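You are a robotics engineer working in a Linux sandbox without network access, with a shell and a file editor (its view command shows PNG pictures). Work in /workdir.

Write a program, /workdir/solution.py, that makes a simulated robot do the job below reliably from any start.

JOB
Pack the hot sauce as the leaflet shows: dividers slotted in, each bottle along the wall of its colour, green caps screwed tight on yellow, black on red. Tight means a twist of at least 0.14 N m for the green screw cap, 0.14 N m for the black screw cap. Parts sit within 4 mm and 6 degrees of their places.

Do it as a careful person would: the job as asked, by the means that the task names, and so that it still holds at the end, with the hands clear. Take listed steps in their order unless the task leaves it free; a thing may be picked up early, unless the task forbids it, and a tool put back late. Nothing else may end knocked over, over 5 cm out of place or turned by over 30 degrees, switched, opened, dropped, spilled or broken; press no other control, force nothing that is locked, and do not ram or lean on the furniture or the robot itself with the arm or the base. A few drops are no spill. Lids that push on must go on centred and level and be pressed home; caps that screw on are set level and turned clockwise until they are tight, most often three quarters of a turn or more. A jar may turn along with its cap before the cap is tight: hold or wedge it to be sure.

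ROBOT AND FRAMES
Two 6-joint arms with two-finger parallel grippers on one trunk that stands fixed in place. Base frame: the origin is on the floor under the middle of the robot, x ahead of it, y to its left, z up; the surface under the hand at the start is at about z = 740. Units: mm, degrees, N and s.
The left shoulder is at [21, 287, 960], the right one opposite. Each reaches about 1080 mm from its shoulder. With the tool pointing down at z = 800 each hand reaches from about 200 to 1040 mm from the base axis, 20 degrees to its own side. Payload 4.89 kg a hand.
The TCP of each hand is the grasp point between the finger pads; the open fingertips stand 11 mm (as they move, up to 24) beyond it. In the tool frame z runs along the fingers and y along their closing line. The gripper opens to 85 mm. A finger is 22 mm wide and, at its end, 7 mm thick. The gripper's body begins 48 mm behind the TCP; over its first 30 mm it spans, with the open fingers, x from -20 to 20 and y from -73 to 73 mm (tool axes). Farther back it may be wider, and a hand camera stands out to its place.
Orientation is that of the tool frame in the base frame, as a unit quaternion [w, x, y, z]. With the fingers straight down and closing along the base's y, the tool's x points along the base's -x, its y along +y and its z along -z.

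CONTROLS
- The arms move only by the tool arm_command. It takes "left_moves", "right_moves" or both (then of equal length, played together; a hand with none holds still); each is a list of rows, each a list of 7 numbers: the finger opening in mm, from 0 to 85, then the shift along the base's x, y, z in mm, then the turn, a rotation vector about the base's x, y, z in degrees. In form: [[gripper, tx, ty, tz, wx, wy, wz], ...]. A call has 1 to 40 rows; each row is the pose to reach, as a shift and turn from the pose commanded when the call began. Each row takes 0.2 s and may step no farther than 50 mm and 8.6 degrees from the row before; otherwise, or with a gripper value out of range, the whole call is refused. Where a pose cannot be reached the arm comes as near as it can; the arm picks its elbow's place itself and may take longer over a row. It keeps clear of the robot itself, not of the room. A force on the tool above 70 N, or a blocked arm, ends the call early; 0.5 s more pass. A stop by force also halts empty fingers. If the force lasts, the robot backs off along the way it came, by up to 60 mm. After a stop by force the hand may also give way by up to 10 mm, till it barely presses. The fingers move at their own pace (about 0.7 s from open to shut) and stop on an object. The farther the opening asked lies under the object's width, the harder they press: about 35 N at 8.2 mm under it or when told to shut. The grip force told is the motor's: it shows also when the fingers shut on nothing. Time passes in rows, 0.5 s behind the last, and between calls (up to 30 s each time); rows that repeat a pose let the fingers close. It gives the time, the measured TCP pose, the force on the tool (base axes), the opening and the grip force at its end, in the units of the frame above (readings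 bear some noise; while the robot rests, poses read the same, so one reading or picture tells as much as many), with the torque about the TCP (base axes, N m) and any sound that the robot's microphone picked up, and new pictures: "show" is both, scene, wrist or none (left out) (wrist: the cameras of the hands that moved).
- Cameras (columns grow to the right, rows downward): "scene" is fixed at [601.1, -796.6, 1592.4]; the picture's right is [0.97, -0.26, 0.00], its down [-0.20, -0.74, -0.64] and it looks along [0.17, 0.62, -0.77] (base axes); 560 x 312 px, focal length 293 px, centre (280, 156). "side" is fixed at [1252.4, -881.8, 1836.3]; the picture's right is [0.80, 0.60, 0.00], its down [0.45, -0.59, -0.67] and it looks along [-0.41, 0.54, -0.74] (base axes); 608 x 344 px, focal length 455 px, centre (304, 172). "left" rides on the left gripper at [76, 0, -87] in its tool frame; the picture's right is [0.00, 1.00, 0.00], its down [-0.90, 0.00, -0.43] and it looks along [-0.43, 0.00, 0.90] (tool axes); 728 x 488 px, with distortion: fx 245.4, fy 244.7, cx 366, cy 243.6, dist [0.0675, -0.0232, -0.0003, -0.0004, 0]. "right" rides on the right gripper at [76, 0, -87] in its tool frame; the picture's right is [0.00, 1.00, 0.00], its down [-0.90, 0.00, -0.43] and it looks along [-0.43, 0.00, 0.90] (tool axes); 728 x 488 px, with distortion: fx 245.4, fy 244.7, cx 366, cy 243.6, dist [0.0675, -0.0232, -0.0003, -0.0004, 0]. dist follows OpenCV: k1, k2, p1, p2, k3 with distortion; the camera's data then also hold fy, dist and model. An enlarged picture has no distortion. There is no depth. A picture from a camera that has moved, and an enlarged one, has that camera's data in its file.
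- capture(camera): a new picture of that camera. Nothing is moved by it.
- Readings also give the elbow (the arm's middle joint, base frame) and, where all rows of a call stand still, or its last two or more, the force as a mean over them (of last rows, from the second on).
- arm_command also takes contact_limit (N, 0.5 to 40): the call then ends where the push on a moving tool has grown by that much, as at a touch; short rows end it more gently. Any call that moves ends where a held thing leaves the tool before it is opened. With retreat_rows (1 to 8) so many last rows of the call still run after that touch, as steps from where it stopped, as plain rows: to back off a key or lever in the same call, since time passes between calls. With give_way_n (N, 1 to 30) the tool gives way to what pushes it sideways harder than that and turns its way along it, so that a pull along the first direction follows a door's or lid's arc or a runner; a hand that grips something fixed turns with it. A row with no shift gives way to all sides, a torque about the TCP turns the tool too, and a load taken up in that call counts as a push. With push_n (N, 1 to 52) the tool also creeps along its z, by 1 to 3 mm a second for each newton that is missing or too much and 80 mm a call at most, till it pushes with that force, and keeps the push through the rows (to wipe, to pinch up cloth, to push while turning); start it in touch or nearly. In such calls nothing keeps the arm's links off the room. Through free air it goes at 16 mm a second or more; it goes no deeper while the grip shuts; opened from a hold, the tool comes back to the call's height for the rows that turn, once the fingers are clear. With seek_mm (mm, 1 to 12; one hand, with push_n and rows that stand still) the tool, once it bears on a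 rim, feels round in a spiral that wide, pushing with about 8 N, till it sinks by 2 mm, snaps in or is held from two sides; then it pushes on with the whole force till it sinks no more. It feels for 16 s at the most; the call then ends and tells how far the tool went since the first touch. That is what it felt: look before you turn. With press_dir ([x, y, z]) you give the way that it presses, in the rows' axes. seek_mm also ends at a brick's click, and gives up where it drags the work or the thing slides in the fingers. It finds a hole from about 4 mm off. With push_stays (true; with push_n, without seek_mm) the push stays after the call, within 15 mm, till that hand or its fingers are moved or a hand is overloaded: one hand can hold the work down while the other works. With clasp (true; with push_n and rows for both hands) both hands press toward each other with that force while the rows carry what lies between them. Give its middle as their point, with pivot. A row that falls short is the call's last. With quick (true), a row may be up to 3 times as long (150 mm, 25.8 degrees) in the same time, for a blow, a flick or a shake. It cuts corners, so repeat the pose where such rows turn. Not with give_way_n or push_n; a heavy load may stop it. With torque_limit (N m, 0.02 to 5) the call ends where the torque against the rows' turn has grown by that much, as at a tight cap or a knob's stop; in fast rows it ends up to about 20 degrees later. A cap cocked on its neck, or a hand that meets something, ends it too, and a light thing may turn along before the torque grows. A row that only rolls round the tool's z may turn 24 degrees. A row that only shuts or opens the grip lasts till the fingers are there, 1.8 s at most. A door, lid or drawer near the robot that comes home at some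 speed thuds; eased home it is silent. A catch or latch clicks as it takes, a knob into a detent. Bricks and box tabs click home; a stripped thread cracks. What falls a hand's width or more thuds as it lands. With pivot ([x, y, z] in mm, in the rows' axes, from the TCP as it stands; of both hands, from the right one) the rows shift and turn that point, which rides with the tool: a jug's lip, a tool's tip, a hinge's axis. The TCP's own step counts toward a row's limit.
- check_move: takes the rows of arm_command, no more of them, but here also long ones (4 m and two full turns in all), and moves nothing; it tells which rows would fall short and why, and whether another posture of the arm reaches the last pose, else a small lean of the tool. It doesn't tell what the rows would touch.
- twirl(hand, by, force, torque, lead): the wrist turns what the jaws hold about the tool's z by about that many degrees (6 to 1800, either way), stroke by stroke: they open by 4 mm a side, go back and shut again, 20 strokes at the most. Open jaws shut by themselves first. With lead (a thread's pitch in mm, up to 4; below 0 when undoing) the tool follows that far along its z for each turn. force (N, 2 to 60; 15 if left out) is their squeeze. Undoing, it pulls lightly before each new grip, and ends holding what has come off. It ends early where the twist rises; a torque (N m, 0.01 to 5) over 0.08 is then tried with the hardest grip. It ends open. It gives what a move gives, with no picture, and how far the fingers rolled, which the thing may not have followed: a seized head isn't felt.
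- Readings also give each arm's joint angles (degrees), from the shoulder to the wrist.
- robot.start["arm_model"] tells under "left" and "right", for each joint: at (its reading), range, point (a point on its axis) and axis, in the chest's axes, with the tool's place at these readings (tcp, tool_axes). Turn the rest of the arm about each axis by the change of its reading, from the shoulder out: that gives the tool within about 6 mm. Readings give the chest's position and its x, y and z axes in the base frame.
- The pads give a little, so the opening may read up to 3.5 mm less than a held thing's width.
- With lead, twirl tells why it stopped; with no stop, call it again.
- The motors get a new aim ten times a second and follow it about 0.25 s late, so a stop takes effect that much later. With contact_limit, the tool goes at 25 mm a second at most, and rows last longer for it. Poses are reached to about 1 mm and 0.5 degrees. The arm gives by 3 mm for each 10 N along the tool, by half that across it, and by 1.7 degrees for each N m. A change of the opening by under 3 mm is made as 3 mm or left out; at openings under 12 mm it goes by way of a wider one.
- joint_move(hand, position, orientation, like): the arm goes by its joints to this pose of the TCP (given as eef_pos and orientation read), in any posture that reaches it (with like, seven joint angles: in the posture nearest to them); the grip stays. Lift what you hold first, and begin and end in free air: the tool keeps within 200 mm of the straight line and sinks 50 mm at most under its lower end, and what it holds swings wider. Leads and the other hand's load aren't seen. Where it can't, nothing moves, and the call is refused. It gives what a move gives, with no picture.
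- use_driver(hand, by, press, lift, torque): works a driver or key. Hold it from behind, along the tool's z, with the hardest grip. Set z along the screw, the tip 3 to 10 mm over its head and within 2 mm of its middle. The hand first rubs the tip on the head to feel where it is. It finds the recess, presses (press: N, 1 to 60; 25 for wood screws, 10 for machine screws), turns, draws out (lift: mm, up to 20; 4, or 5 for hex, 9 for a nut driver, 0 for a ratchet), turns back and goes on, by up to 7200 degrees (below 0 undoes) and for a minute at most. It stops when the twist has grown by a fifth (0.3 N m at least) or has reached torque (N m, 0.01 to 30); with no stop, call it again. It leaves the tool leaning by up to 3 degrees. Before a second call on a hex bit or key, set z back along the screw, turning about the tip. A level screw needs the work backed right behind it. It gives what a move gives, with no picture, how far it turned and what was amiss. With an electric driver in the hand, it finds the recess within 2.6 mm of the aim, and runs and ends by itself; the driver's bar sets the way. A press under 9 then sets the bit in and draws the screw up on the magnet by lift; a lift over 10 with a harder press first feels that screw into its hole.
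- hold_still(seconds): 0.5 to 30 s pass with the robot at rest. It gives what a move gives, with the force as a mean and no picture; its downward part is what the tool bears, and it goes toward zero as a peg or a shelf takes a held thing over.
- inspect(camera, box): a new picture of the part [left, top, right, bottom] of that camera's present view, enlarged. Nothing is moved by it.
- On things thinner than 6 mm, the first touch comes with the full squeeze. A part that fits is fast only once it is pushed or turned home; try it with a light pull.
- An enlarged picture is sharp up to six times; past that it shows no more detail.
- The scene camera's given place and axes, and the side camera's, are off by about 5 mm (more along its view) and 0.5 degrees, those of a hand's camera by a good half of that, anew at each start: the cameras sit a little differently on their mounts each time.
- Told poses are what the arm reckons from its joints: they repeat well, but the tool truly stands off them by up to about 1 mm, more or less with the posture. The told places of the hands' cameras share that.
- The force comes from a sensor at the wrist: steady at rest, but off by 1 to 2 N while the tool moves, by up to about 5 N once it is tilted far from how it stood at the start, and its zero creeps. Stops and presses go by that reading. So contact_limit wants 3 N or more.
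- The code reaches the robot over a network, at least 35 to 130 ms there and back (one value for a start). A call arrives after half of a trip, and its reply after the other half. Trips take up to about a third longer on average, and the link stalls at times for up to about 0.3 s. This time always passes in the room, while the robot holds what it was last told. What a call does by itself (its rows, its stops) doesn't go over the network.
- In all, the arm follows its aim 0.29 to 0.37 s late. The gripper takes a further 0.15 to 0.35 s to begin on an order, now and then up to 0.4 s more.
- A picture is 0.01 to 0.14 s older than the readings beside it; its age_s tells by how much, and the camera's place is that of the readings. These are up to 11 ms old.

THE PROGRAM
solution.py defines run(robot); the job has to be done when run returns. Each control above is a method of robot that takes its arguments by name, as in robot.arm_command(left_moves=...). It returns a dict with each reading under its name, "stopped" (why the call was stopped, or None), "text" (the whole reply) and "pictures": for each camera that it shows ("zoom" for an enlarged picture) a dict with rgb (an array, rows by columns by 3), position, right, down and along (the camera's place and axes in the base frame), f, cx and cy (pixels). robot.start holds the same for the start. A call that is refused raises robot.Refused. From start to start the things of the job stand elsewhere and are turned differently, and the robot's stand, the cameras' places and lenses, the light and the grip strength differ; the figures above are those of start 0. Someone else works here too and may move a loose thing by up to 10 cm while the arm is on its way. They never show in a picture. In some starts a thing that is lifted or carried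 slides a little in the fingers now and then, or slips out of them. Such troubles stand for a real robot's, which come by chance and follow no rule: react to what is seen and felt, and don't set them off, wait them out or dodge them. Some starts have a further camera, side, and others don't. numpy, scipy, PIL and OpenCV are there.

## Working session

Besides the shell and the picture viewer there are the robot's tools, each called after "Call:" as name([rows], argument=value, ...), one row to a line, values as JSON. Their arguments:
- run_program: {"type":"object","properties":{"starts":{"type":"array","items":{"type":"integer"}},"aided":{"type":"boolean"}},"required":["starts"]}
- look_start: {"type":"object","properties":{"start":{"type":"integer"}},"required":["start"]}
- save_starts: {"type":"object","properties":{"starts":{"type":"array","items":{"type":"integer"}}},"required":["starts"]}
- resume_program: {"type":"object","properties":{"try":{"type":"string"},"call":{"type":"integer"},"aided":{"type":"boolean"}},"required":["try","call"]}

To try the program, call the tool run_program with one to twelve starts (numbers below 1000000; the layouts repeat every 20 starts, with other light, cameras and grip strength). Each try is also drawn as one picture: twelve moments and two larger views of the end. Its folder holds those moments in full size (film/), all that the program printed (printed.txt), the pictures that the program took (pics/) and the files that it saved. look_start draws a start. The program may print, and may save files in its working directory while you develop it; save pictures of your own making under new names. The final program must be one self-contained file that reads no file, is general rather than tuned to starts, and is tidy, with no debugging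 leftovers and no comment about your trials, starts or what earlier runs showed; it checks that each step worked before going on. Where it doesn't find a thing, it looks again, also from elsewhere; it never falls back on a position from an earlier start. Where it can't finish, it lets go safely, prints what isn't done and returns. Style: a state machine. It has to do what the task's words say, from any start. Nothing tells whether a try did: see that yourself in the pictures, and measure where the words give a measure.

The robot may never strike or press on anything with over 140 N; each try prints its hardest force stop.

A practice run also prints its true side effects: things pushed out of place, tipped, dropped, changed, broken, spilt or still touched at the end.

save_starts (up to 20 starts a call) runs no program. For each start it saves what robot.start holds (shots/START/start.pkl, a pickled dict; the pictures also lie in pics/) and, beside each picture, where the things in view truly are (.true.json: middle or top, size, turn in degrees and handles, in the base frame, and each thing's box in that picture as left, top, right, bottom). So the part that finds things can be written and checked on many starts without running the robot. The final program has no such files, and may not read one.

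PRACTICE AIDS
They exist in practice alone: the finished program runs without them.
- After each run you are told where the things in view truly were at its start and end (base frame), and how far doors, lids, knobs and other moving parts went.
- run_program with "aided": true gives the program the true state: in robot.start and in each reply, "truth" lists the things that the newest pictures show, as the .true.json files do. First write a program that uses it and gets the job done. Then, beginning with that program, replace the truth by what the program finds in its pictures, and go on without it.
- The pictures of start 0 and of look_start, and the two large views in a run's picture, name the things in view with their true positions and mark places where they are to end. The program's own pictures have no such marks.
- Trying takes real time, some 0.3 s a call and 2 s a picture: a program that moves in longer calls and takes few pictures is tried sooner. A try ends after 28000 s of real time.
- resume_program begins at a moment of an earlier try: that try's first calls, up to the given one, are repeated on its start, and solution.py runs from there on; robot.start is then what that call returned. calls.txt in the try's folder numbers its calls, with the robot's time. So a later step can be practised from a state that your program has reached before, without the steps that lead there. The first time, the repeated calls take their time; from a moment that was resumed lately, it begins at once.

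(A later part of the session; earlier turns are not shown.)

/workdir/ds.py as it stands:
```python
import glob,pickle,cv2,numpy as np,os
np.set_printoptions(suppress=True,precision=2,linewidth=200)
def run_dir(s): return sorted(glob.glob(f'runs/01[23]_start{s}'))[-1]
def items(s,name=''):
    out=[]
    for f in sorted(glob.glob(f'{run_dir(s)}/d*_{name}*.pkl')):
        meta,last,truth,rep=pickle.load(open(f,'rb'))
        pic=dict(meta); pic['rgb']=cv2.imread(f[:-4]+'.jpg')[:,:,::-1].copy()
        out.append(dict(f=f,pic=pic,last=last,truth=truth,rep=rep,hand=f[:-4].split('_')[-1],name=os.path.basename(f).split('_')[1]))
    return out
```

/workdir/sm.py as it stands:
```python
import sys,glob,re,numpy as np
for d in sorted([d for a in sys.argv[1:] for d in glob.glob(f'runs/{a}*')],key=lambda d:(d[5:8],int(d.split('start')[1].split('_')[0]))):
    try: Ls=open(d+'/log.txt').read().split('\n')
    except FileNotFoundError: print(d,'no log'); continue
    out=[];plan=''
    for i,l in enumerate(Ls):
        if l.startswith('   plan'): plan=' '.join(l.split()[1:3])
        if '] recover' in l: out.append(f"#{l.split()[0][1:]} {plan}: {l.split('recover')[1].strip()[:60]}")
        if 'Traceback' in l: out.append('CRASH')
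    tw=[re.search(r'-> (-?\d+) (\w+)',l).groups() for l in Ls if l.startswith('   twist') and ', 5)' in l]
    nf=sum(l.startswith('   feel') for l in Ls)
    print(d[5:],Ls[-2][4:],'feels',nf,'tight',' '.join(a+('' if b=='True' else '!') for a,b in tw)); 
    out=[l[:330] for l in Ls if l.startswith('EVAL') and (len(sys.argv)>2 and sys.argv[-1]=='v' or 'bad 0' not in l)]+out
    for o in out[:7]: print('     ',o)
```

Call:
run_program(starts=[40,41,44,45,46,47,48,49,50,51], aided=true)

```text
start 40: the program ran to its end; ended at 741 s after 378 calls; force stops 0; side effects: none; picture: runs/052_start40/film.png
truly, at the start (base frame, mm): sauce carton middle [729.0, -67.0, 777.0], turned -143.0 degrees; long divider middle [857.0, 250.0, 776.0], turned -90.0 degrees; short divider middle [815.0, 250.0, 776.0], turned -90.0 degrees; short divider middle [773.0, 250.0, 776.0], turned -90.0 degrees; yellow sauce bottle middle [604.0, -472.0, 810.0], turned -11.0 degrees; yellow sauce bottle middle [681.0, -263.0, 810.0], turned 41.0 degrees; yellow sauce bottle middle [568.0, -271.0, 810.0], turned -158.0 degrees; red sauce bottle middle [875.0, -340.0, 810.0], turned -100.0 degrees; red sauce bottle middle [887.0, -50.0, 810.0], turned -71.0 degrees; red sauce bottle middle [858.0, -467.0, 810.0], turned -93.0 degrees; green screw cap middle [616.0, 167.0, 748.0], turned -174.0 degrees; green screw cap middle [523.0, -184.0, 748.0], turned -161.0 degrees; green screw cap middle [674.0, 270.0, 748.0], turned 42.0 degrees; black screw cap middle [787.0, 125.0, 748.0], turned -169.0 degrees; black screw cap middle [812.0, -567.0, 748.0], turned 11.0 degrees; black screw cap middle [616.0, 98.0, 748.0], turned -119.0 degrees
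truly, at the end (base frame, mm): sauce carton middle [733.0, -65.0, 777.0], turned -144.0 degrees; long divider middle [733.0, -65.0, 779.0], turned 36.0 degrees; short divider middle [754.0, -51.0, 779.0], turned -54.0 degrees; short divider middle [713.0, -81.0, 779.0], turned -54.0 degrees; yellow sauce bottle middle [677.0, -73.0, 817.0], turned -2.0 degrees; yellow sauce bottle middle [758.0, -16.0, 817.0], turned 45.0 degrees; yellow sauce bottle middle [718.0, -42.0, 817.0], turned -157.0 degrees; red sauce bottle middle [789.0, -57.0, 817.0], turned -87.0 degrees; red sauce bottle middle [707.0, -114.0, 817.0], turned -100.0 degrees; red sauce bottle middle [748.0, -84.0, 817.0], turned -81.0 degrees; green screw cap middle [677.0, -73.0, 882.0], turned 132.0 degrees; green screw cap middle [758.0, -16.0, 882.0], turned 177.0 degrees; green screw cap middle [718.0, -42.0, 882.0], turned -17.0 degrees; black screw cap middle [748.0, -84.0, 882.0], turned -144.0 degrees; black screw cap middle [789.0, -57.0, 882.0], turned 22.0 degrees; black screw cap middle [707.0, -114.0, 882.0], turned -166.0 degrees
The hot sauce is packed.

start 41: the program ran to its end; ended at 827 s after 418 calls; force stops 0; side effects: none; picture: runs/052_start41/film.png
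truly, at the start (base frame, mm): sauce carton middle [680.0, -54.0, 777.0], turned -98.0 degrees; long divider middle [757.0, 300.0, 776.0], turned -90.0 degrees; short divider middle [715.0, 300.0, 776.0], turned -90.0 degrees; short divider middle [673.0, 300.0, 776.0], turned -90.0 degrees; yellow sauce bottle middle [761.0, -420.0, 810.0], turned -45.0 degrees; yellow sauce bottle middle [451.0, -190.0, 810.0], turned -172.0 degrees; yellow sauce bottle middle [789.0, -203.0, 810.0], turned 4.0 degrees; red sauce bottle middle [893.0, -288.0, 810.0], turned -126.0 degrees; red sauce bottle middle [534.0, -230.0, 810.0], turned 50.0 degrees; red sauce bottle middle [789.0, -308.0, 810.0], turned 128.0 degrees; green screw cap middle [454.0, 51.0, 748.0], turned -88.0 degrees; green screw cap middle [681.0, -507.0, 748.0], turned 58.0 degrees; green screw cap middle [513.0, 153.0, 748.0], turned 160.0 degrees; black screw cap middle [604.0, 271.0, 748.0], turned -107.0 degrees; black screw cap middle [699.0, -221.0, 748.0], turned -90.0 degrees; black screw cap middle [548.0, 267.0, 748.0], turned -96.0 degrees
truly, at the end (base frame, mm): sauce carton middle [682.0, -51.0, 777.0], turned -99.0 degrees; long divider middle [682.0, -52.0, 779.0], turned 81.0 degrees; short divider middle [686.0, -27.0, 779.0], turned 171.0 degrees; short divider middle [679.0, -76.0, 779.0], turned 171.0 degrees; yellow sauce bottle middle [648.0, -96.0, 817.0], turned -46.0 degrees; yellow sauce bottle middle [656.0, -46.0, 817.0], turned 170.0 degrees; yellow sauce bottle middle [666.0, 1.0, 817.0], turned -123.0 degrees; red sauce bottle middle [698.0, -104.0, 817.0], turned -129.0 degrees; red sauce bottle middle [716.0, -6.0, 817.0], turned 60.0 degrees; red sauce bottle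 middle [706.0, -54.0, 817.0], turned 128.0 degrees; green screw cap middle [648.0, -96.0, 882.0], turned -149.0 degrees; green screw cap middle [666.0, 1.0, 882.0], turned -63.0 degrees; green screw cap middle [656.0, -46.0, 882.0], turned 114.0 degrees; black screw cap middle [698.0, -104.0, 882.0], turned -172.0 degrees; black screw cap middle [716.0, -6.0, 882.0], turned -134.0 degrees; black screw cap middle [706.0, -54.0, 882.0], turned -155.0 degrees
Trouble: the fingers did not shut on the cap
The hot sauce is packed.

start 44: the program ran to its end; ended at 736 s after 376 calls; force stops 0; side effects: none; picture: runs/052_start44/film.png
truly, at the start (base frame, mm): sauce carton middle [702.0, 37.0, 777.0], turned 0.0 degrees; long divider middle [807.0, 350.0, 776.0], turned -90.0 degrees; short divider middle [765.0, 350.0, 776.0], turned -90.0 degrees; short divider middle [723.0, 350.0, 776.0], turned -90.0 degrees; yellow sauce bottle middle [832.0, -105.0, 810.0], turned -164.0 degrees; yellow sauce bottle middle [638.0, -151.0, 810.0], turned 108.0 degrees; yellow sauce bottle middle [719.0, -156.0, 810.0], turned -66.0 degrees; red sauce bottle middle [552.0, -238.0, 810.0], turned -76.0 degrees; red sauce bottle middle [563.0, 145.0, 810.0], turned -99.0 degrees; red sauce bottle middle [804.0, -223.0, 810.0], turned -173.0 degrees; green screw cap middle [599.0, 331.0, 748.0], turned 103.0 degrees; green screw cap middle [520.0, -136.0, 748.0], turned -145.0 degrees; green screw cap middle [832.0, 161.0, 748.0], turned -41.0 degrees; black screw cap middle [767.0, 212.0, 748.0], turned 119.0 degrees; black screw cap middle [519.0, 38.0, 748.0], turned 13.0 degrees; black screw cap middle [546.0, 405.0, 748.0], turned -75.0 degrees
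truly, at the end (base frame, mm): sauce carton middle [707.0, 38.0, 777.0], turned -1.0 degrees; long divider middle [707.0, 38.0, 779.0], turned 179.0 degrees; short divider middle [733.0, 37.0, 779.0], turned 88.0 degrees; short divider middle [681.0, 39.0, 779.0], turned 89.0 degrees; yellow sauce bottle middle [656.0, 14.0, 817.0], turned -162.0 degrees; yellow sauce bottle middle [704.0, 12.0, 817.0], turned 108.0 degrees; yellow sauce bottle middle [756.0, 11.0, 817.0], turned -71.0 degrees; red sauce bottle middle [706.0, 62.0, 817.0], turned -64.0 degrees; red sauce bottle middle [758.0, 64.0, 817.0], turned -112.0 degrees; red sauce bottle middle [657.0, 64.0, 817.0], turned -156.0 degrees; green screw cap middle [704.0, 12.0, 882.0], turned 52.0 degrees; green screw cap middle [756.0, 11.0, 882.0], turned -164.0 degrees; green screw cap middle [656.0, 14.0, 882.0], turned -86.0 degrees; black screw cap middle [657.0, 64.0, 882.0], turned 151.0 degrees; black screw cap middle [758.0, 64.0, 882.0], turned 6.0 degrees; black screw cap middle [706.0, 62.0, 882.0], turned -141.0 degrees
The hot sauce is packed.

start 45: the program ran to its end; ended at 928 s after 483 calls; force stops 0; side effects: none; picture: runs/052_start45/film.png
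truly, at the start (base frame, mm): sauce carton middle [637.0, -64.0, 777.0], turned 157.0 degrees; long divider middle [757.0, 200.0, 776.0], turned -90.0 degrees; short divider middle [715.0, 200.0, 776.0], turned -90.0 degrees; short divider middle [673.0, 200.0, 776.0], turned -90.0 degrees; yellow sauce bottle middle [753.0, -325.0, 810.0], turned 146.0 degrees; yellow sauce bottle middle [852.0, -460.0, 810.0], turned 8.0 degrees; yellow sauce bottle middle [472.0, -28.0, 810.0], turned -15.0 degrees; red sauce bottle middle [491.0, -513.0, 810.0], turned -69.0 degrees; red sauce bottle middle [654.0, -311.0, 810.0], turned -5.0 degrees; red sauce bottle middle [679.0, -476.0, 810.0], turned -25.0 degrees; green screw cap middle [796.0, 73.0, 748.0], turned 172.0 degrees; green screw cap middle [677.0, -390.0, 748.0], turned 113.0 degrees; green screw cap middle [471.0, 131.0, 748.0], turned -40.0 degrees; black screw cap middle [594.0, 275.0, 748.0], turned -124.0 degrees; black screw cap middle [539.0, -272.0, 748.0], turned -156.0 degrees; black screw cap middle [573.0, 95.0, 748.0], turned -80.0 degrees
truly, at the end (base frame, mm): sauce carton middle [641.0, -66.0, 777.0], turned 156.0 degrees; long divider middle [641.0, -66.0, 779.0], turned -24.0 degrees; short divider middle [664.0, -77.0, 779.0], turned -114.0 degrees; short divider middle [618.0, -55.0, 779.0], turned -115.0 degrees; yellow sauce bottle middle [607.0, -22.0, 817.0], turned 148.0 degrees; yellow sauce bottle middle [653.0, -44.0, 817.0], turned 24.0 degrees; yellow sauce bottle middle [697.0, -63.0, 817.0], turned -8.0 degrees; red sauce bottle middle [676.0, -110.0, 817.0], turned -39.0 degrees; red sauce bottle middle [585.0, -70.0, 817.0], turned -16.0 degrees; red sauce bottle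 middle [630.0, -87.0, 817.0], turned -15.0 degrees; green screw cap middle [607.0, -22.0, 882.0], turned 147.0 degrees; green screw cap middle [653.0, -44.0, 882.0], turned 122.0 degrees; green screw cap middle [697.0, -63.0, 882.0], turned -78.0 degrees; black screw cap middle [630.0, -87.0, 882.0], turned 170.0 degrees; black screw cap middle [585.0, -70.0, 882.0], turned -174.0 degrees; black screw cap middle [676.0, -110.0, 882.0], turned -143.0 degrees
Trouble: the part slipped out of the fingers
Trouble: the part slipped out of the fingers
The hot sauce is packed.

start 46: the program ran to its end; ended at 854 s after 438 calls; force stops 0; side effects: none; picture: runs/052_start46/film.png
truly, at the start (base frame, mm): sauce carton middle [594.0, 19.0, 777.0], turned 106.0 degrees; long divider middle [707.0, 250.0, 776.0], turned -90.0 degrees; short divider middle [665.0, 250.0, 776.0], turned -90.0 degrees; short divider middle [623.0, 250.0, 776.0], turned -90.0 degrees; yellow sauce bottle middle [436.0, -175.0, 810.0], turned -45.0 degrees; yellow sauce bottle middle [525.0, -406.0, 810.0], turned 22.0 degrees; yellow sauce bottle middle [737.0, -7.0, 810.0], turned -106.0 degrees; red sauce bottle middle [746.0, -432.0, 810.0], turned -36.0 degrees; red sauce bottle middle [729.0, -241.0, 810.0], turned 32.0 degrees; red sauce bottle middle [535.0, -249.0, 810.0], turned 85.0 degrees; green screw cap middle [403.0, 262.0, 748.0], turned 74.0 degrees; green screw cap middle [443.0, -340.0, 748.0], turned -49.0 degrees; green screw cap middle [554.0, 236.0, 748.0], turned -141.0 degrees; black screw cap middle [417.0, -5.0, 748.0], turned -127.0 degrees; black screw cap middle [397.0, -60.0, 748.0], turned -96.0 degrees; black screw cap middle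 [466.0, 343.0, 748.0], turned -4.0 degrees
truly, at the end (base frame, mm): sauce carton middle [595.0, 20.0, 777.0], turned 105.0 degrees; long divider middle [595.0, 20.0, 779.0], turned -75.0 degrees; short divider middle [588.0, 44.0, 779.0], turned 15.0 degrees; short divider middle [601.0, -5.0, 779.0], turned 15.0 degrees; yellow sauce bottle middle [620.0, 25.0, 817.0], turned -49.0 degrees; yellow sauce bottle middle [634.0, -23.0, 817.0], turned -68.0 degrees; yellow sauce bottle middle [606.0, 74.0, 817.0], turned -100.0 degrees; red sauce bottle middle [582.0, -35.0, 817.0], turned -5.0 degrees; red sauce bottle middle [571.0, 13.0, 817.0], turned 39.0 degrees; red sauce bottle middle [559.0, 62.0, 817.0], turned 100.0 degrees; green screw cap middle [620.0, 25.0, 882.0], turned 23.0 degrees; green screw cap middle [606.0, 74.0, 882.0], turned -22.0 degrees; green screw cap middle [634.0, -23.0, 882.0], turned 158.0 degrees; black screw cap middle [582.0, -35.0, 882.0], turned -162.0 degrees; black screw cap middle [559.0, 62.0, 882.0], turned -121.0 degrees; black screw cap middle [571.0, 13.0, 882.0], turned -72.0 degrees
Trouble: the part slipped out of the fingers
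Trouble: the black cap is not where it was
The hot sauce is packed.

start 47: the program ran to its end; ended at 733 s after 372 calls; force stops 0; side effects: none; picture: runs/052_start47/film.png
truly, at the start (base frame, mm): sauce carton middle [716.0, 70.0, 777.0], turned -113.0 degrees; long divider middle [807.0, 350.0, 776.0], turned -90.0 degrees; short divider middle [765.0, 350.0, 776.0], turned -90.0 degrees; short divider middle [723.0, 350.0, 776.0], turned -90.0 degrees; yellow sauce bottle middle [500.0, -131.0, 810.0], turned 5.0 degrees; yellow sauce bottle middle [624.0, -362.0, 810.0], turned 161.0 degrees; yellow sauce bottle middle [804.0, -402.0, 810.0], turned -84.0 degrees; red sauce bottle middle [720.0, -150.0, 810.0], turned 129.0 degrees; red sauce bottle middle [541.0, -57.0, 810.0], turned 90.0 degrees; red sauce bottle middle [625.0, -146.0, 810.0], turned 161.0 degrees; green screw cap middle [612.0, 374.0, 748.0], turned -76.0 degrees; green screw cap middle [551.0, -272.0, 748.0], turned 3.0 degrees; green screw cap middle [845.0, 227.0, 748.0], turned -83.0 degrees; black screw cap middle [508.0, 421.0, 748.0], turned -89.0 degrees; black screw cap middle [535.0, 130.0, 748.0], turned -96.0 degrees; black screw cap middle [542.0, 46.0, 748.0], turned -107.0 degrees
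truly, at the end (base frame, mm): sauce carton middle [718.0, 72.0, 777.0], turned -114.0 degrees; long divider middle [718.0, 72.0, 779.0], turned -115.0 degrees; short divider middle [728.0, 95.0, 779.0], turned 156.0 degrees; short divider middle [707.0, 49.0, 779.0], turned 156.0 degrees; yellow sauce bottle middle [717.0, 128.0, 817.0], turned -2.0 degrees; yellow sauce bottle middle [694.0, 84.0, 817.0], turned 179.0 degrees; yellow sauce bottle middle [673.0, 38.0, 817.0], turned -70.0 degrees; red sauce bottle middle [740.0, 63.0, 817.0], turned 107.0 degrees; red sauce bottle middle [761.0, 108.0, 817.0], turned 90.0 degrees; red sauce bottle middle [719.0, 17.0, 817.0], turned 132.0 degrees; green screw cap middle [694.0, 84.0, 882.0], turned -136.0 degrees; green screw cap middle [717.0, 128.0, 882.0], turned -5.0 degrees; green screw cap middle [673.0, 38.0, 882.0], turned -107.0 degrees; black screw cap middle [740.0, 63.0, 882.0], turned -159.0 degrees; black screw cap middle [719.0, 17.0, 882.0], turned -149.0 degrees; black screw cap middle [761.0, 108.0, 882.0], turned -126.0 degrees
The hot sauce is packed.

start 48: the program ran to its end; ended at 704 s after 376 calls; force stops 0; side effects: none; picture: runs/052_start48/film.png
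truly, at the start (base frame, mm): sauce carton middle [687.0, -175.0, 777.0], turned -40.0 degrees; long divider middle [807.0, 250.0, 776.0], turned -90.0 degrees; short divider middle [765.0, 250.0, 776.0], turned -90.0 degrees; short divider middle [723.0, 250.0, 776.0], turned -90.0 degrees; yellow sauce bottle middle [515.0, -422.0, 810.0], turned -16.0 degrees; yellow sauce bottle middle [778.0, -405.0, 810.0], turned -180.0 degrees; yellow sauce bottle middle [770.0, -511.0, 810.0], turned 27.0 degrees; red sauce bottle middle [522.0, -292.0, 810.0], turned 69.0 degrees; red sauce bottle middle [536.0, -8.0, 810.0], turned 152.0 degrees; red sauce bottle middle [970.0, -451.0, 810.0], turned 152.0 degrees; green screw cap middle [656.0, 175.0, 748.0], turned -107.0 degrees; green screw cap middle [737.0, -347.0, 748.0], turned -79.0 degrees; green screw cap middle [576.0, 117.0, 748.0], turned 127.0 degrees; black screw cap middle [510.0, 215.0, 748.0], turned -125.0 degrees; black screw cap middle [523.0, -91.0, 748.0], turned -5.0 degrees; black screw cap middle [632.0, 116.0, 748.0], turned 93.0 degrees
truly, at the end (base frame, mm): sauce carton middle [687.0, -171.0, 777.0], turned -40.0 degrees; long divider middle [687.0, -171.0, 779.0], turned -40.0 degrees; short divider middle [668.0, -154.0, 779.0], turned 50.0 degrees; short divider middle [707.0, -187.0, 779.0], turned 50.0 degrees; yellow sauce bottle middle [709.0, -222.0, 817.0], turned -16.0 degrees; yellow sauce bottle middle [633.0, -159.0, 817.0], turned -174.0 degrees; yellow sauce bottle middle [670.0, -189.0, 817.0], turned 31.0 degrees; red sauce bottle middle [742.0, -184.0, 817.0], turned 56.0 degrees; red sauce bottle middle [703.0, -151.0, 817.0], turned 112.0 degrees; red sauce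 bottle middle [665.0, -120.0, 817.0], turned 167.0 degrees; green screw cap middle [670.0, -189.0, 882.0], turned -154.0 degrees; green screw cap middle [633.0, -159.0, 882.0], turned -80.0 degrees; green screw cap middle [709.0, -222.0, 882.0], turned 74.0 degrees; black screw cap middle [666.0, -120.0, 882.0], turned -171.0 degrees; black screw cap middle [742.0, -184.0, 882.0], turned -39.0 degrees; black screw cap middle [703.0, -151.0, 882.0], turned 47.0 degrees
The hot sauce is packed.

start 49: the program ran to its end; ended at 767 s after 389 calls; force stops 0; side effects: none; picture: runs/052_start49/film.png
truly, at the start (base frame, mm): sauce carton middle [584.0, -37.0, 777.0], turned -91.0 degrees; long divider middle [707.0, 300.0, 776.0], turned -90.0 degrees; short divider middle [665.0, 300.0, 776.0], turned -90.0 degrees; short divider middle [623.0, 300.0, 776.0], turned -90.0 degrees; yellow sauce bottle middle [551.0, -294.0, 810.0], turned 19.0 degrees; yellow sauce bottle middle [640.0, -310.0, 810.0], turned 26.0 degrees; yellow sauce bottle middle [746.0, -195.0, 810.0], turned -67.0 degrees; red sauce bottle middle [720.0, -2.0, 810.0], turned 77.0 degrees; red sauce bottle middle [591.0, -204.0, 810.0], turned 14.0 degrees; red sauce bottle middle [664.0, -392.0, 810.0], turned 176.0 degrees; green screw cap middle [558.0, 323.0, 748.0], turned -31.0 degrees; green screw cap middle [659.0, -525.0, 748.0], turned -168.0 degrees; green screw cap middle [404.0, 45.0, 748.0], turned 55.0 degrees; black screw cap middle [533.0, 405.0, 748.0], turned -54.0 degrees; black screw cap middle [433.0, -234.0, 748.0], turned 131.0 degrees; black screw cap middle [434.0, -46.0, 748.0], turned -3.0 degrees
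truly, at the end (base frame, mm): sauce carton middle [588.0, -32.0, 777.0], turned -92.0 degrees; long divider middle [589.0, -32.0, 779.0], turned 88.0 degrees; short divider middle [589.0, -6.0, 779.0], turned 179.0 degrees; short divider middle [587.0, -57.0, 779.0], turned 178.0 degrees; yellow sauce bottle middle [561.0, -30.0, 817.0], turned 33.0 degrees; yellow sauce bottle middle [560.0, -80.0, 817.0], turned 19.0 degrees; yellow sauce bottle middle [565.0, 18.0, 817.0], turned -64.0 degrees; red sauce bottle middle [611.0, -82.0, 817.0], turned 43.0 degrees; red sauce bottle middle [615.0, 18.0, 817.0], turned 16.0 degrees; red sauce bottle middle [613.0, -31.0, 817.0], turned -162.0 degrees; green screw cap middle [561.0, -30.0, 882.0], turned -88.0 degrees; green screw cap middle [565.0, 18.0, 882.0], turned -143.0 degrees; green screw cap middle [560.0, -80.0, 882.0], turned -3.0 degrees; black screw cap middle [611.0, -82.0, 882.0], turned -130.0 degrees; black screw cap middle [613.0, -31.0, 882.0], turned 106.0 degrees; black screw cap middle [615.0, 18.0, 882.0], turned -27.0 degrees
The hot sauce is packed.

start 50: the program ran to its end; ended at 848 s after 421 calls; force stops 0; side effects: none; picture: runs/052_start50/film.png
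truly, at the start (base frame, mm): sauce carton middle [642.0, 134.0, 777.0], turned -130.0 degrees; long divider middle [707.0, 350.0, 776.0], turned -90.0 degrees; short divider middle [665.0, 350.0, 776.0], turned -90.0 degrees; short divider middle [623.0, 350.0, 776.0], turned -90.0 degrees; yellow sauce bottle middle [441.0, 48.0, 810.0], turned -143.0 degrees; yellow sauce bottle middle [622.0, -174.0, 810.0], turned 143.0 degrees; yellow sauce bottle middle [546.0, -111.0, 810.0], turned 74.0 degrees; red sauce bottle middle [497.0, -267.0, 810.0], turned 154.0 degrees; red sauce bottle middle [713.0, -393.0, 810.0], turned 3.0 degrees; red sauce bottle middle [625.0, -303.0, 810.0], turned -173.0 degrees; green screw cap middle [472.0, 269.0, 748.0], turned 39.0 degrees; green screw cap middle [395.0, -141.0, 748.0], turned -51.0 degrees; green screw cap middle [530.0, 300.0, 748.0], turned 109.0 degrees; black screw cap middle [438.0, 370.0, 748.0], turned -59.0 degrees; black screw cap middle [455.0, -128.0, 748.0], turned -43.0 degrees; black screw cap middle [817.0, 272.0, 748.0], turned 76.0 degrees
truly, at the end (base frame, mm): sauce carton middle [644.0, 136.0, 777.0], turned -132.0 degrees; long divider middle [644.0, 136.0, 779.0], turned -132.0 degrees; short divider middle [661.0, 155.0, 779.0], turned 138.0 degrees; short divider middle [627.0, 117.0, 779.0], turned 138.0 degrees; yellow sauce bottle middle [660.0, 189.0, 817.0], turned -146.0 degrees; yellow sauce bottle middle [589.0, 116.0, 817.0], turned 140.0 degrees; yellow sauce bottle middle [625.0, 155.0, 817.0], turned 63.0 degrees; red sauce bottle middle [698.0, 156.0, 817.0], turned 166.0 degrees; red sauce bottle middle [629.0, 83.0, 817.0], turned 21.0 degrees; red sauce bottle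 middle [663.0, 121.0, 817.0], turned -164.0 degrees; green screw cap middle [625.0, 155.0, 882.0], turned -32.0 degrees; green screw cap middle [660.0, 189.0, 882.0], turned -47.0 degrees; green screw cap middle [589.0, 116.0, 882.0], turned 59.0 degrees; black screw cap middle [663.0, 121.0, 882.0], turned -125.0 degrees; black screw cap middle [698.0, 156.0, 882.0], turned -60.0 degrees; black screw cap middle [629.0, 83.0, 882.0], turned 100.0 degrees
Trouble: the green cap is not where it was
The hot sauce is packed.

start 51: the program ran to its end; ended at 1448 s after 708 calls; force stops 0; side effects: none; picture: runs/052_start51/film.png
truly, at the start (base frame, mm): sauce carton middle [799.0, -50.0, 777.0], turned 164.0 degrees; long divider middle [857.0, 200.0, 776.0], turned -90.0 degrees; short divider middle [815.0, 200.0, 776.0], turned -90.0 degrees; short divider middle [773.0, 200.0, 776.0], turned -90.0 degrees; yellow sauce bottle middle [638.0, -339.0, 810.0], turned 137.0 degrees; yellow sauce bottle middle [586.0, -243.0, 810.0], turned 34.0 degrees; yellow sauce bottle middle [886.0, -351.0, 810.0], turned -113.0 degrees; red sauce bottle middle [982.0, -459.0, 810.0], turned 179.0 degrees; red sauce bottle middle [685.0, -437.0, 810.0], turned 167.0 degrees; red sauce bottle middle [548.0, -403.0, 810.0], turned 127.0 degrees; green screw cap middle [627.0, 55.0, 748.0], turned -88.0 degrees; green screw cap middle [571.0, -477.0, 748.0], turned 112.0 degrees; green screw cap middle [643.0, 282.0, 748.0], turned -108.0 degrees; black screw cap middle [572.0, 71.0, 748.0], turned -91.0 degrees; black screw cap middle [907.0, -170.0, 748.0], turned 174.0 degrees; black screw cap middle [973.0, 150.0, 748.0], turned 160.0 degrees
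truly, at the end (base frame, mm): sauce carton middle [798.0, -51.0, 777.0], turned 163.0 degrees; long divider middle [798.0, -51.0, 779.0], turned -16.0 degrees; short divider middle [822.0, -57.0, 779.0], turned -107.0 degrees; short divider middle [774.0, -43.0, 779.0], turned -107.0 degrees; yellow sauce bottle middle [805.0, -26.0, 817.0], turned 150.0 degrees; yellow sauce bottle middle [854.0, -41.0, 817.0], turned 47.0 degrees; yellow sauce bottle middle [756.0, -11.0, 817.0], turned -111.0 degrees; red sauce bottle middle [744.0, -61.0, 817.0], turned 173.0 degrees; red sauce bottle middle [838.0, -91.0, 817.0], turned 171.0 degrees; red sauce bottle middle [792.0, -74.0, 817.0], turned 69.0 degrees; green screw cap middle [627.0, 55.0, 748.0], turned -88.0 degrees; green screw cap middle [571.0, -477.0, 748.0], turned 112.0 degrees; green screw cap middle [643.0, 282.0, 748.0], turned -108.0 degrees; black screw cap middle [838.0, -91.0, 882.0], turned -146.0 degrees; black screw cap middle [744.0, -61.0, 882.0], turned 152.0 degrees; black screw cap middle [911.0, -18.0, 748.0], turned 116.0 degrees
Trouble: the part slipped out of the fingers
Trouble: the part slipped out of the fingers
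Trouble: the part slipped out of the fingers
Trouble: no black cap is within reach
Trouble: no black cap is within reach
Trouble: no black cap is within reach
Trouble: no black cap is within reach
Trouble: no black cap is within reach
Trouble: no black cap is within reach
Trouble: no black cap is within reach
Trouble: no black cap is within reach
Trouble: no black cap is within reach
Trouble: the black cap is getting no nearer to its place
Trouble: no black cap is within reach
Trouble: no black cap is within reach
Not done: black cap, green cap, green cap, green cap (no black cap is within reach).
```

```bash
cd /workdir && python3 sm.py 052 | cut -c1-200; grep -n "recover" runs/052_start51/log.txt | head -5
```

```text
052_start40 calls 377 t 740.5 pics 81 feels 39 tight 34 34 32 33 38 30
052_start41 calls 417 t 827.2 pics 91 feels 41 tight 22 32 31 43 30 15
      #367 green cap: the fingers did not shut on the cap
052_start44 calls 375 t 735.6 pics 81 feels 39 tight 22 20 34 21 28 31
052_start45 calls 482 t 928.2 pics 124 feels 41 tight 38 46 40 31 36 32
      #72 short divider: the part slipped out of the fingers
      #224 yellow bottle: the part slipped out of the fingers
052_start46 calls 437 t 854.2 pics 105 feels 40 tight 28 35 35 40 29 21
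      #187 yellow bottle: the part slipped out of the fingers
      #297 black cap: the black cap is not where it was
052_start47 calls 371 t 732.4 pics 81 feels 39 tight 46 42 37 34 26 48
052_start48 calls 375 t 703.6 pics 81 feels 39 tight 27 24 28 30 26 21
052_start49 calls 388 t 767.4 pics 81 feels 43 tight 24 29 27 31 24 23
052_start50 calls 420 t 848.1 pics 95 feels 41 tight 42 37 51 31 37 35
      #340 green cap: the green cap is not where it was
052_start51 calls 707 t 1447.9 pics 275 feels 32 tight 42 41
      EVAL bad 4 0.0,0.0,-0.0|0.8,-1.3,-0.0|-0.2,-0.6,-0.0|1.1,1.1,-0.0|-1.0,-1.8,-0.0|-2.3,-0.1,-0.0|0.4,-0.4,-0.0|0.6,-0.5,-0.0|0.9,-0.5,-0.0|1.1,1.1,-0.0|48.7,-0.1,-0.0|-2.3,-0.1,-0.0|245.5,-25.9,-
      #124 red bottle: the part slipped out of the fingers
      #216 yellow bottle: the part slipped out of the fingers
      #345 black cap: the part slipped out of the fingers
      #365 black cap: no black cap is within reach
      #395 black cap: no black cap is within reach
      #426 black cap: no black cap is within reach
81:[124 t242 p32 cpu27] recover the part slipped out of the fingers
170:[216 t418 p63 cpu68] recover the part slipped out of the fingers
283:[345 t680 p91 cpu93] recover the part slipped out of the fingers
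289:[365 t709 p99 cpu115] recover no black cap is within reach
307:[395 t774 p115 cpu143] recover no black cap is within reach
```

```bash
cd /workdir && sed -n '272,400p' runs/052_start51/log.txt | grep -v "   pic" | cut -c1-260 | head -90; grep -n "#367\|\[36[0-9]\|\[35" runs/052_start41/log.txt | head
```

```text
   feel True at [884.6 369.7 767.7] above goal 7.8
[337 t665 p90 cpu93] choose 
   plan black cap [890.  370.  748.5] left lean 0 roll -6 -> set_on [  0.   25.5 105. ]
[337 t665 p90 cpu93] approach 
   measure black cap 0.9 (array([-0.2, -0.6,  0. ]), 'err [-0.2 -0.6  0.5] yaw 5.0 ttilt 0')
[340 t668 p91 cpu93] take 
   feel False at [890.  369.4 766.2] above goal -0.3
   held 29.0 21 [ 0.1 -0.3  0.4]
[344 t675 p91 cpu93] set_on 
   heard ['heard: thud']
[345 t680 p91 cpu93] recover the part slipped out of the fingers
[346 t681 p91 cpu93] survey 
[365 t709 p99 cpu105] find_dividers 
   carton [796.7 -49.8 777. ] 163.5 things ['green cap [625.  55. 748.] 0', 'green cap [ 570. -475.  748.] 0', 'green cap [642. 282. 748.] 0', 'black cap [910. -16. 748.] 0']
[365 t709 p99 cpu105] look_into_carton 
[365 t709 p99 cpu105] choose 
[365 t709 p99 cpu115] recover no black cap is within reach
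[365 t709 p99 cpu115] survey 
[383 t754 p107 cpu127] find_dividers 
   carton [797.1 -50.2 777. ] 163.7 things ['green cap [625.  55. 748.] 0', 'green cap [ 570. -475.  748.] 0', 'green cap [642. 282. 748.] 0', 'black cap [908. -14. 748.] 0']
[383 t754 p107 cpu127] look_into_carton 
   in sight black cap False
   in sight black cap False
   in sight black cap False
   in sight black cap False
[395 t774 p115 cpu127] choose 
[395 t774 p115 cpu143] recover no black cap is within reach
[396 t790 p115 cpu143] survey 
[414 t818 p123 cpu155] find_dividers 
   carton [797.4 -50.1 777. ] 163.6 things ['green cap [625.  55. 748.] 0', 'green cap [640. 282. 748.] 0', 'green cap [ 570. -475.  748.] 0', 'black cap [908. -18. 748.] 0']
[414 t818 p123 cpu155] look_into_carton 
   in sight black cap False
   in sight black cap False
   in sight black cap False
   in sight black cap False
[426 t838 p131 cpu155] choose 
[426 t838 p131 cpu179] recover no black cap is within reach
[427 t863 p131 cpu179] survey 
[445 t888 p139 cpu190] find_dividers 
   carton [796.9 -49.9 777. ] 163.7 things ['green cap [625.  55. 748.] 0', 'green cap [640. 280. 748.] 0', 'green cap [ 570. -477.  748.] 0']
[445 t888 p139 cpu190] look_into_carton 
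   in sight black cap False
   in sight black cap False
   in sight black cap False
   in sight black cap False
[457 t908 p147 cpu191] choose 
[457 t908 p147 cpu191] recover no black cap is within reach
[458 t910 p147 cpu191] survey 
[476 t936 p155 cpu203] find_dividers 
   carton [796.9 -49.7 777. ] 163.4 things ['green cap [625.  55. 748.] 0', 'green cap [ 570. -475.  748.] 0', 'green cap [642. 282. 748.] 0', 'black cap [908. -16. 748.] 0']
[476 t936 p155 cpu203] look_into_carton 
   in sight black cap False
   in sight black cap False
   in sight black cap False
   in sight black cap False
[488 t956 p163 cpu203] choose 
[488 t956 p163 cpu229] recover no black cap is within reach
[489 t983 p163 cpu229] survey 
[507 t1008 p171 cpu241] find_dividers 
   carton [797.2 -50.1 777. ] 163.7 things ['green cap [625.  55. 748.] 0', 'green cap [ 570. -475.  748.] 0', 'green cap [642. 282. 748.] 0', 'black cap [910. -14. 748.] 0']
[507 t1008 p171 cpu241] look_into_carton 
   in sight black cap False
   in sight black cap False
   in sight black cap False
   in sight black cap False
[519 t1027 p179 cpu241] choose 
[519 t1027 p179 cpu267] recover no black cap is within reach
[520 t1054 p179 cpu267] survey 
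[538 t1081 p187 cpu279] find_dividers 
   carton [797.2 -50.3 777. ] 163.8 things ['green cap [625.  55. 748.] 0', 'green cap [640. 280. 748.] 0', 'green cap [ 570. -475.  748.] 0', 'black cap [910. -18. 748.] 0']
[538 t1081 p187 cpu279] look_into_carton 
   in sight black cap False
   in sight black cap False
   in sight black cap False
   in sight black cap False
[550 t1102 p195 cpu280] choose 
[550 t1102 p195 cpu305] recover no black cap is within reach
[551 t1128 p195 cpu305] survey 
[569 t1154 p203 cpu316] find_dividers 
   carton [797.2 -49.8 777. ] 163.7 things ['green cap [625.  55. 748.] 0', 'green cap [640. 280. 748.] 0', 'green cap [ 570. -477.  748.] 0']
301:[353 t687 p77 cpu38] set_on 
306:[359 t699 p79 cpu38] screw 
310:[367 t721 p79 cpu38] recover the fingers did not shut on the cap
311:[369 t724 p79 cpu38] survey 
```

View /workdir/runs/052_start51/film.png

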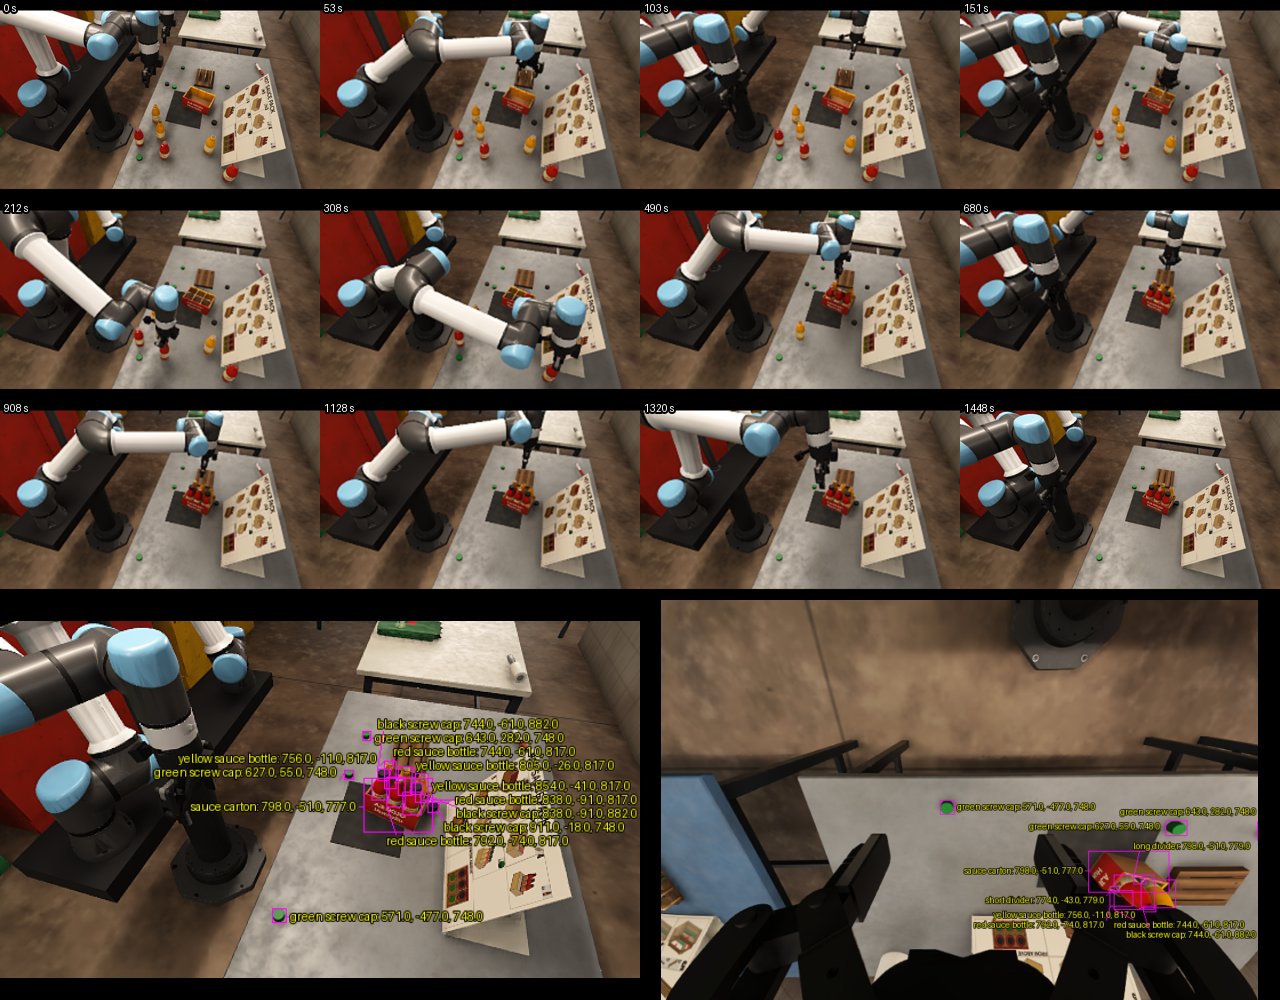

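```bash
cd /workdir && cat t46.py; sed -n '296,325p' runs/052_start41/log.txt | grep -v "   pic" | cut -c1-200
```

```text
from t24 import *
j=mkjob('040_start4',299); R=Run('040_start4'); th=[t for t in j.things if t.sort=='black'][0]; print(th.pose.place)
V=[R.view(n) for n in R.nums('examine')[:4]]; p=closed_end_first(V,find_cap(V,cap_postures(th.pose.place,15),18,j.hiders(th.pose.place,th))); print(p.place,p.axes[:,2])
for pose in (p,p*TURNED_OVER):
  th.pose=pose; seats=j.due()
  for w in j.ways(th,seats):
    print(w and (w.errand.__name__,w.arm.name,round(180-w.pick.tilt),w.goal.place.round(),round(w.goal.tilt)),end='; ')
  print()
im=[draw(v,None,p,CAP_SHAPE) for v in V]; sheet(im,4,sc=0.45)
   measure green cap 0.97 (array([-0.3, -0.8,  0. ]), 'err [ 1.2 -1.3  0.5] yaw -58.0 ttilt 0')
[349 t681 p77 cpu38] take 
   feel False at [ 682.  -508.5  765.8] above goal -0.7
   held 29.2 29 [-0.2  0.7 -0.1]
[353 t687 p77 cpu38] set_on 
   inhand 0.73 [ 0.8  0.  -0.8] err [0.6 0.2 0.4] yaw -72.8 ttilt 0
   feel True at [664.3   2.9 903.9] above goal 7.6
[359 t699 p79 cpu38] screw 
   twist (320, 20) {'push_n': 10, 'torque_limit': 0.12} -> 320 False z 900.9 F [-0.5 -0.1  8. ] Tz 0.020
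   feel True at [666.1   2.6 905.7] above goal 5.6
   held 29.6 28 [-1.4  0.1  0.6]
[367 t721 p79 cpu38] recover the fingers did not shut on the cap
[369 t724 p79 cpu38] survey 
[390 t757 p87 cpu50] find_dividers 
   carton [682.1 -51.  777.1] -98.8 things []
[390 t757 p87 cpu50] look_into_carton 
   in sight green cap True
   feel False at [665.4   3.3 899.1] above goal -1.0
   held 29.6 29 [-0.4  0.   0.4]
[400 t791 p89 cpu50] screw 
   twist (320, 20) {'push_n': 10, 'torque_limit': 0.12} -> 320 False z 897.3 F [-0.3 -0.3 12.4] Tz 0.090
   feel False at [665.2   2.7 899.9] above goal -0.2
   held 29.2 28 [-0.1 -0.1  0.4]
   twist (200, 20) {'push_n': 10, 'torque_limit': 0.08} -> 30 True z 899.9 F [0.  0.6 1.6] Tz -0.010
[409 t815 p89 cpu50] tighten 
```

```bash
cd /workdir && cat t24.py; cat tv.py | head -60
```

```text
from tv import *
exec(src('d_move.py','e_job.py'))
import pickle
def mkjob(name,g0):
    R=Run(name); s=int(name.split('start')[1])%20
    class Rb:
        start=pickle.load(open(f'shots/{s}/start.pkl','rb'))
        def capture(camera): return Rb.start
    j=Job(Rb); ns=R.nums('survey'); g=[n for n in ns if n>=g0][:8]; V=[R.view(n) for n in g]; j.carton=R.carton(g[0])
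    T=[t for n in g for t in R.meta[n]['truth']]
    for se in j.seats: se.filled=any(se.kind in t['name'] and np.linalg.norm(j.carton(se.local.place)-t['centre'])<8 for t in T)
    j.board=find_board([R.view(n) for n in R.nums('get_bearings')[:8]]); j.take_stock(V); return j
if __name__=='__main__':
  for name,g0 in (('021_start5',173),('021_start8',177),('022_start13',179),('022_start17',249),('022_start18',220)):
    j=mkjob(name,g0); th=[t for t in j.things if not t.upright]; j.things=[t for t in j.things if t.kind=='cap' or str(t)!=str(th[0])]+th
    t0=time.time()
    try: j.choose(); t=j.transfer; print(name,len(th),t.thing.pose.place.round(),t.arm.name,t.grip.lean,'bank %.2f'%t.pick.axes[2,1],'gap %.0f'%Clearance(t.arm,j.obstacles(t.thing),60)(t.pick),t.goal.place.round(),round(t.goal.tilt),'%.1fs'%(time.time()-t0))
    except Trouble as e: print(name,len(th),e,'%.1fs'%(time.time()-t0))
import sys,time
from ds import *
def src(*names): return ''.join(open(f'/workdir/src/{n}').read() for n in names)
exec(compile(src('a_base.py','b_see.py','c_find.py'),'vis','exec'))
def mkviews(its,cams): return [View(it['pic'],cams[it['hand']],it['last'][it['hand']+'_opening']) for it in its]
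def tints(s):
    cams={h:Camera() for h in HANDS}
    G=lattice(np.arange(500,900,8),np.arange(-500,450,8),[740])
    V=mkviews(items(s,'survey'),cams); T={h:[] for h in HANDS}
    for v,it in zip(V,items(s,'survey')):
        c,ok=v.colours(G); T[it['hand']].append(c[ok])
    for h in HANDS: cams[h].tint=np.median(np.vstack(T[h]),0)
    return cams
def tpose(T): return Pose(T['centre'],yawed(T['yaw']))
def tnear(L,name,p=None):
    L=[t for t in L if name in t['name']]
    return min(L,key=lambda t:0 if p is None else np.linalg.norm(np.array(t['centre'][:len(p)])-p)) if L else None
def toolpose(it):
    h=it['hand'];q=it['last'][h+'_orientation']; return Pose(it['last'][h+'_eef_pos'],Rotation.from_quat([*q[1:],q[0]]).as_matrix())
def draw(v,outl=None,pose=None,shape=None,img=None,col=(0,255,255)):
    if img is None: img=np.ascontiguousarray(v.raw[:,:,::-1]).copy()
    if outl is not None and len(outl.own):
        m=np.abs(outl.misses(pose))
        for p,e,c in zip(outl.found,m,outl.clear): cv2.circle(img,(int(p[0]*16),int(p[1]*16)),24,(255,0,0) if not c else (0,255,0) if e<0.6 else (255,0,255),-1,cv2.LINE_AA,4)
    if shape is not None:
        h=cv2.convexHull(np.float32(v.pixels(pose(shape))))
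        cv2.polylines(img,[np.int32(h*16)],True,col,1,cv2.LINE_AA,4)
    return img
def sheet(ims,cols,f='v/a.png',sc=1):
    ims=[cv2.resize(i,None,fx=sc,fy=sc,interpolation=cv2.INTER_AREA) for i in ims]
    h=max(i.shape[0] for i in ims); w=max(i.shape[1] for i in ims); W=np.zeros((h*((len(ims)+cols-1)//cols),w*cols,3),np.uint8)
    for k,i in enumerate(ims): W[k//cols*h:k//cols*h+i.shape[0],k%cols*w:k%cols*w+i.shape[1]]=i if i.ndim==3 else i[...,None]
    cv2.imwrite(f,W)
def loadcal(s):
    c=pickle.load(open('/workdir/calib.pkl','rb'))[s]; cams={h:Camera() for h in HANDS}
    cams['left'].mount,cams['right'].mount,cams['left'].tint,cams['right'].tint=c; return cams
def alltruth(s): return list({(t['name'],tuple(t['centre'])):t for it in items(s,'survey') for t in it['truth']}.values())
def OL(v,shape,pose,cue,reach=1.5,hiders=()): return Outline(v,v.beside(hiders),shape,pose,cue,reach)

import json
class Run:
    def __init__(s,name):
        s.d=f'/workdir/runs/{name}' if os.path.isdir(f'/workdir/runs/{name}') else sorted(glob.glob(f'/workdir/runs/{name}*'))[-1]; s.meta,c=pickle.load(open(s.d+'/meta.pkl','rb')); s.cams={h:Camera() for h in c}
        for h in c: s.cams[h].mount,s.cams[h].tint=c[h]
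    def view(s,n):
        f=sorted([f for f in glob.glob(f'{s.d}/pics/*.png') if '/000_' not in f and '_scene' not in f],key=lambda f:int(os.path.basename(f).split('_')[0]))[list(s.meta).index(n)]; p=json.load(open(f[:-4]+'.json')); p['rgb']=cv2.imread(f)[:,:,::-1].copy(); m=s.meta[n]
        return View(p,s.cams[m['hand']],m['opening'])
    def tool(s,n): return Pose(*s.meta[n]['tool'])
    def carton(s,n): return Pose(*s.meta[n]['carton'])
    def nums(s,state): return [n for n,m in s.meta.items() if m['state']==state]
```

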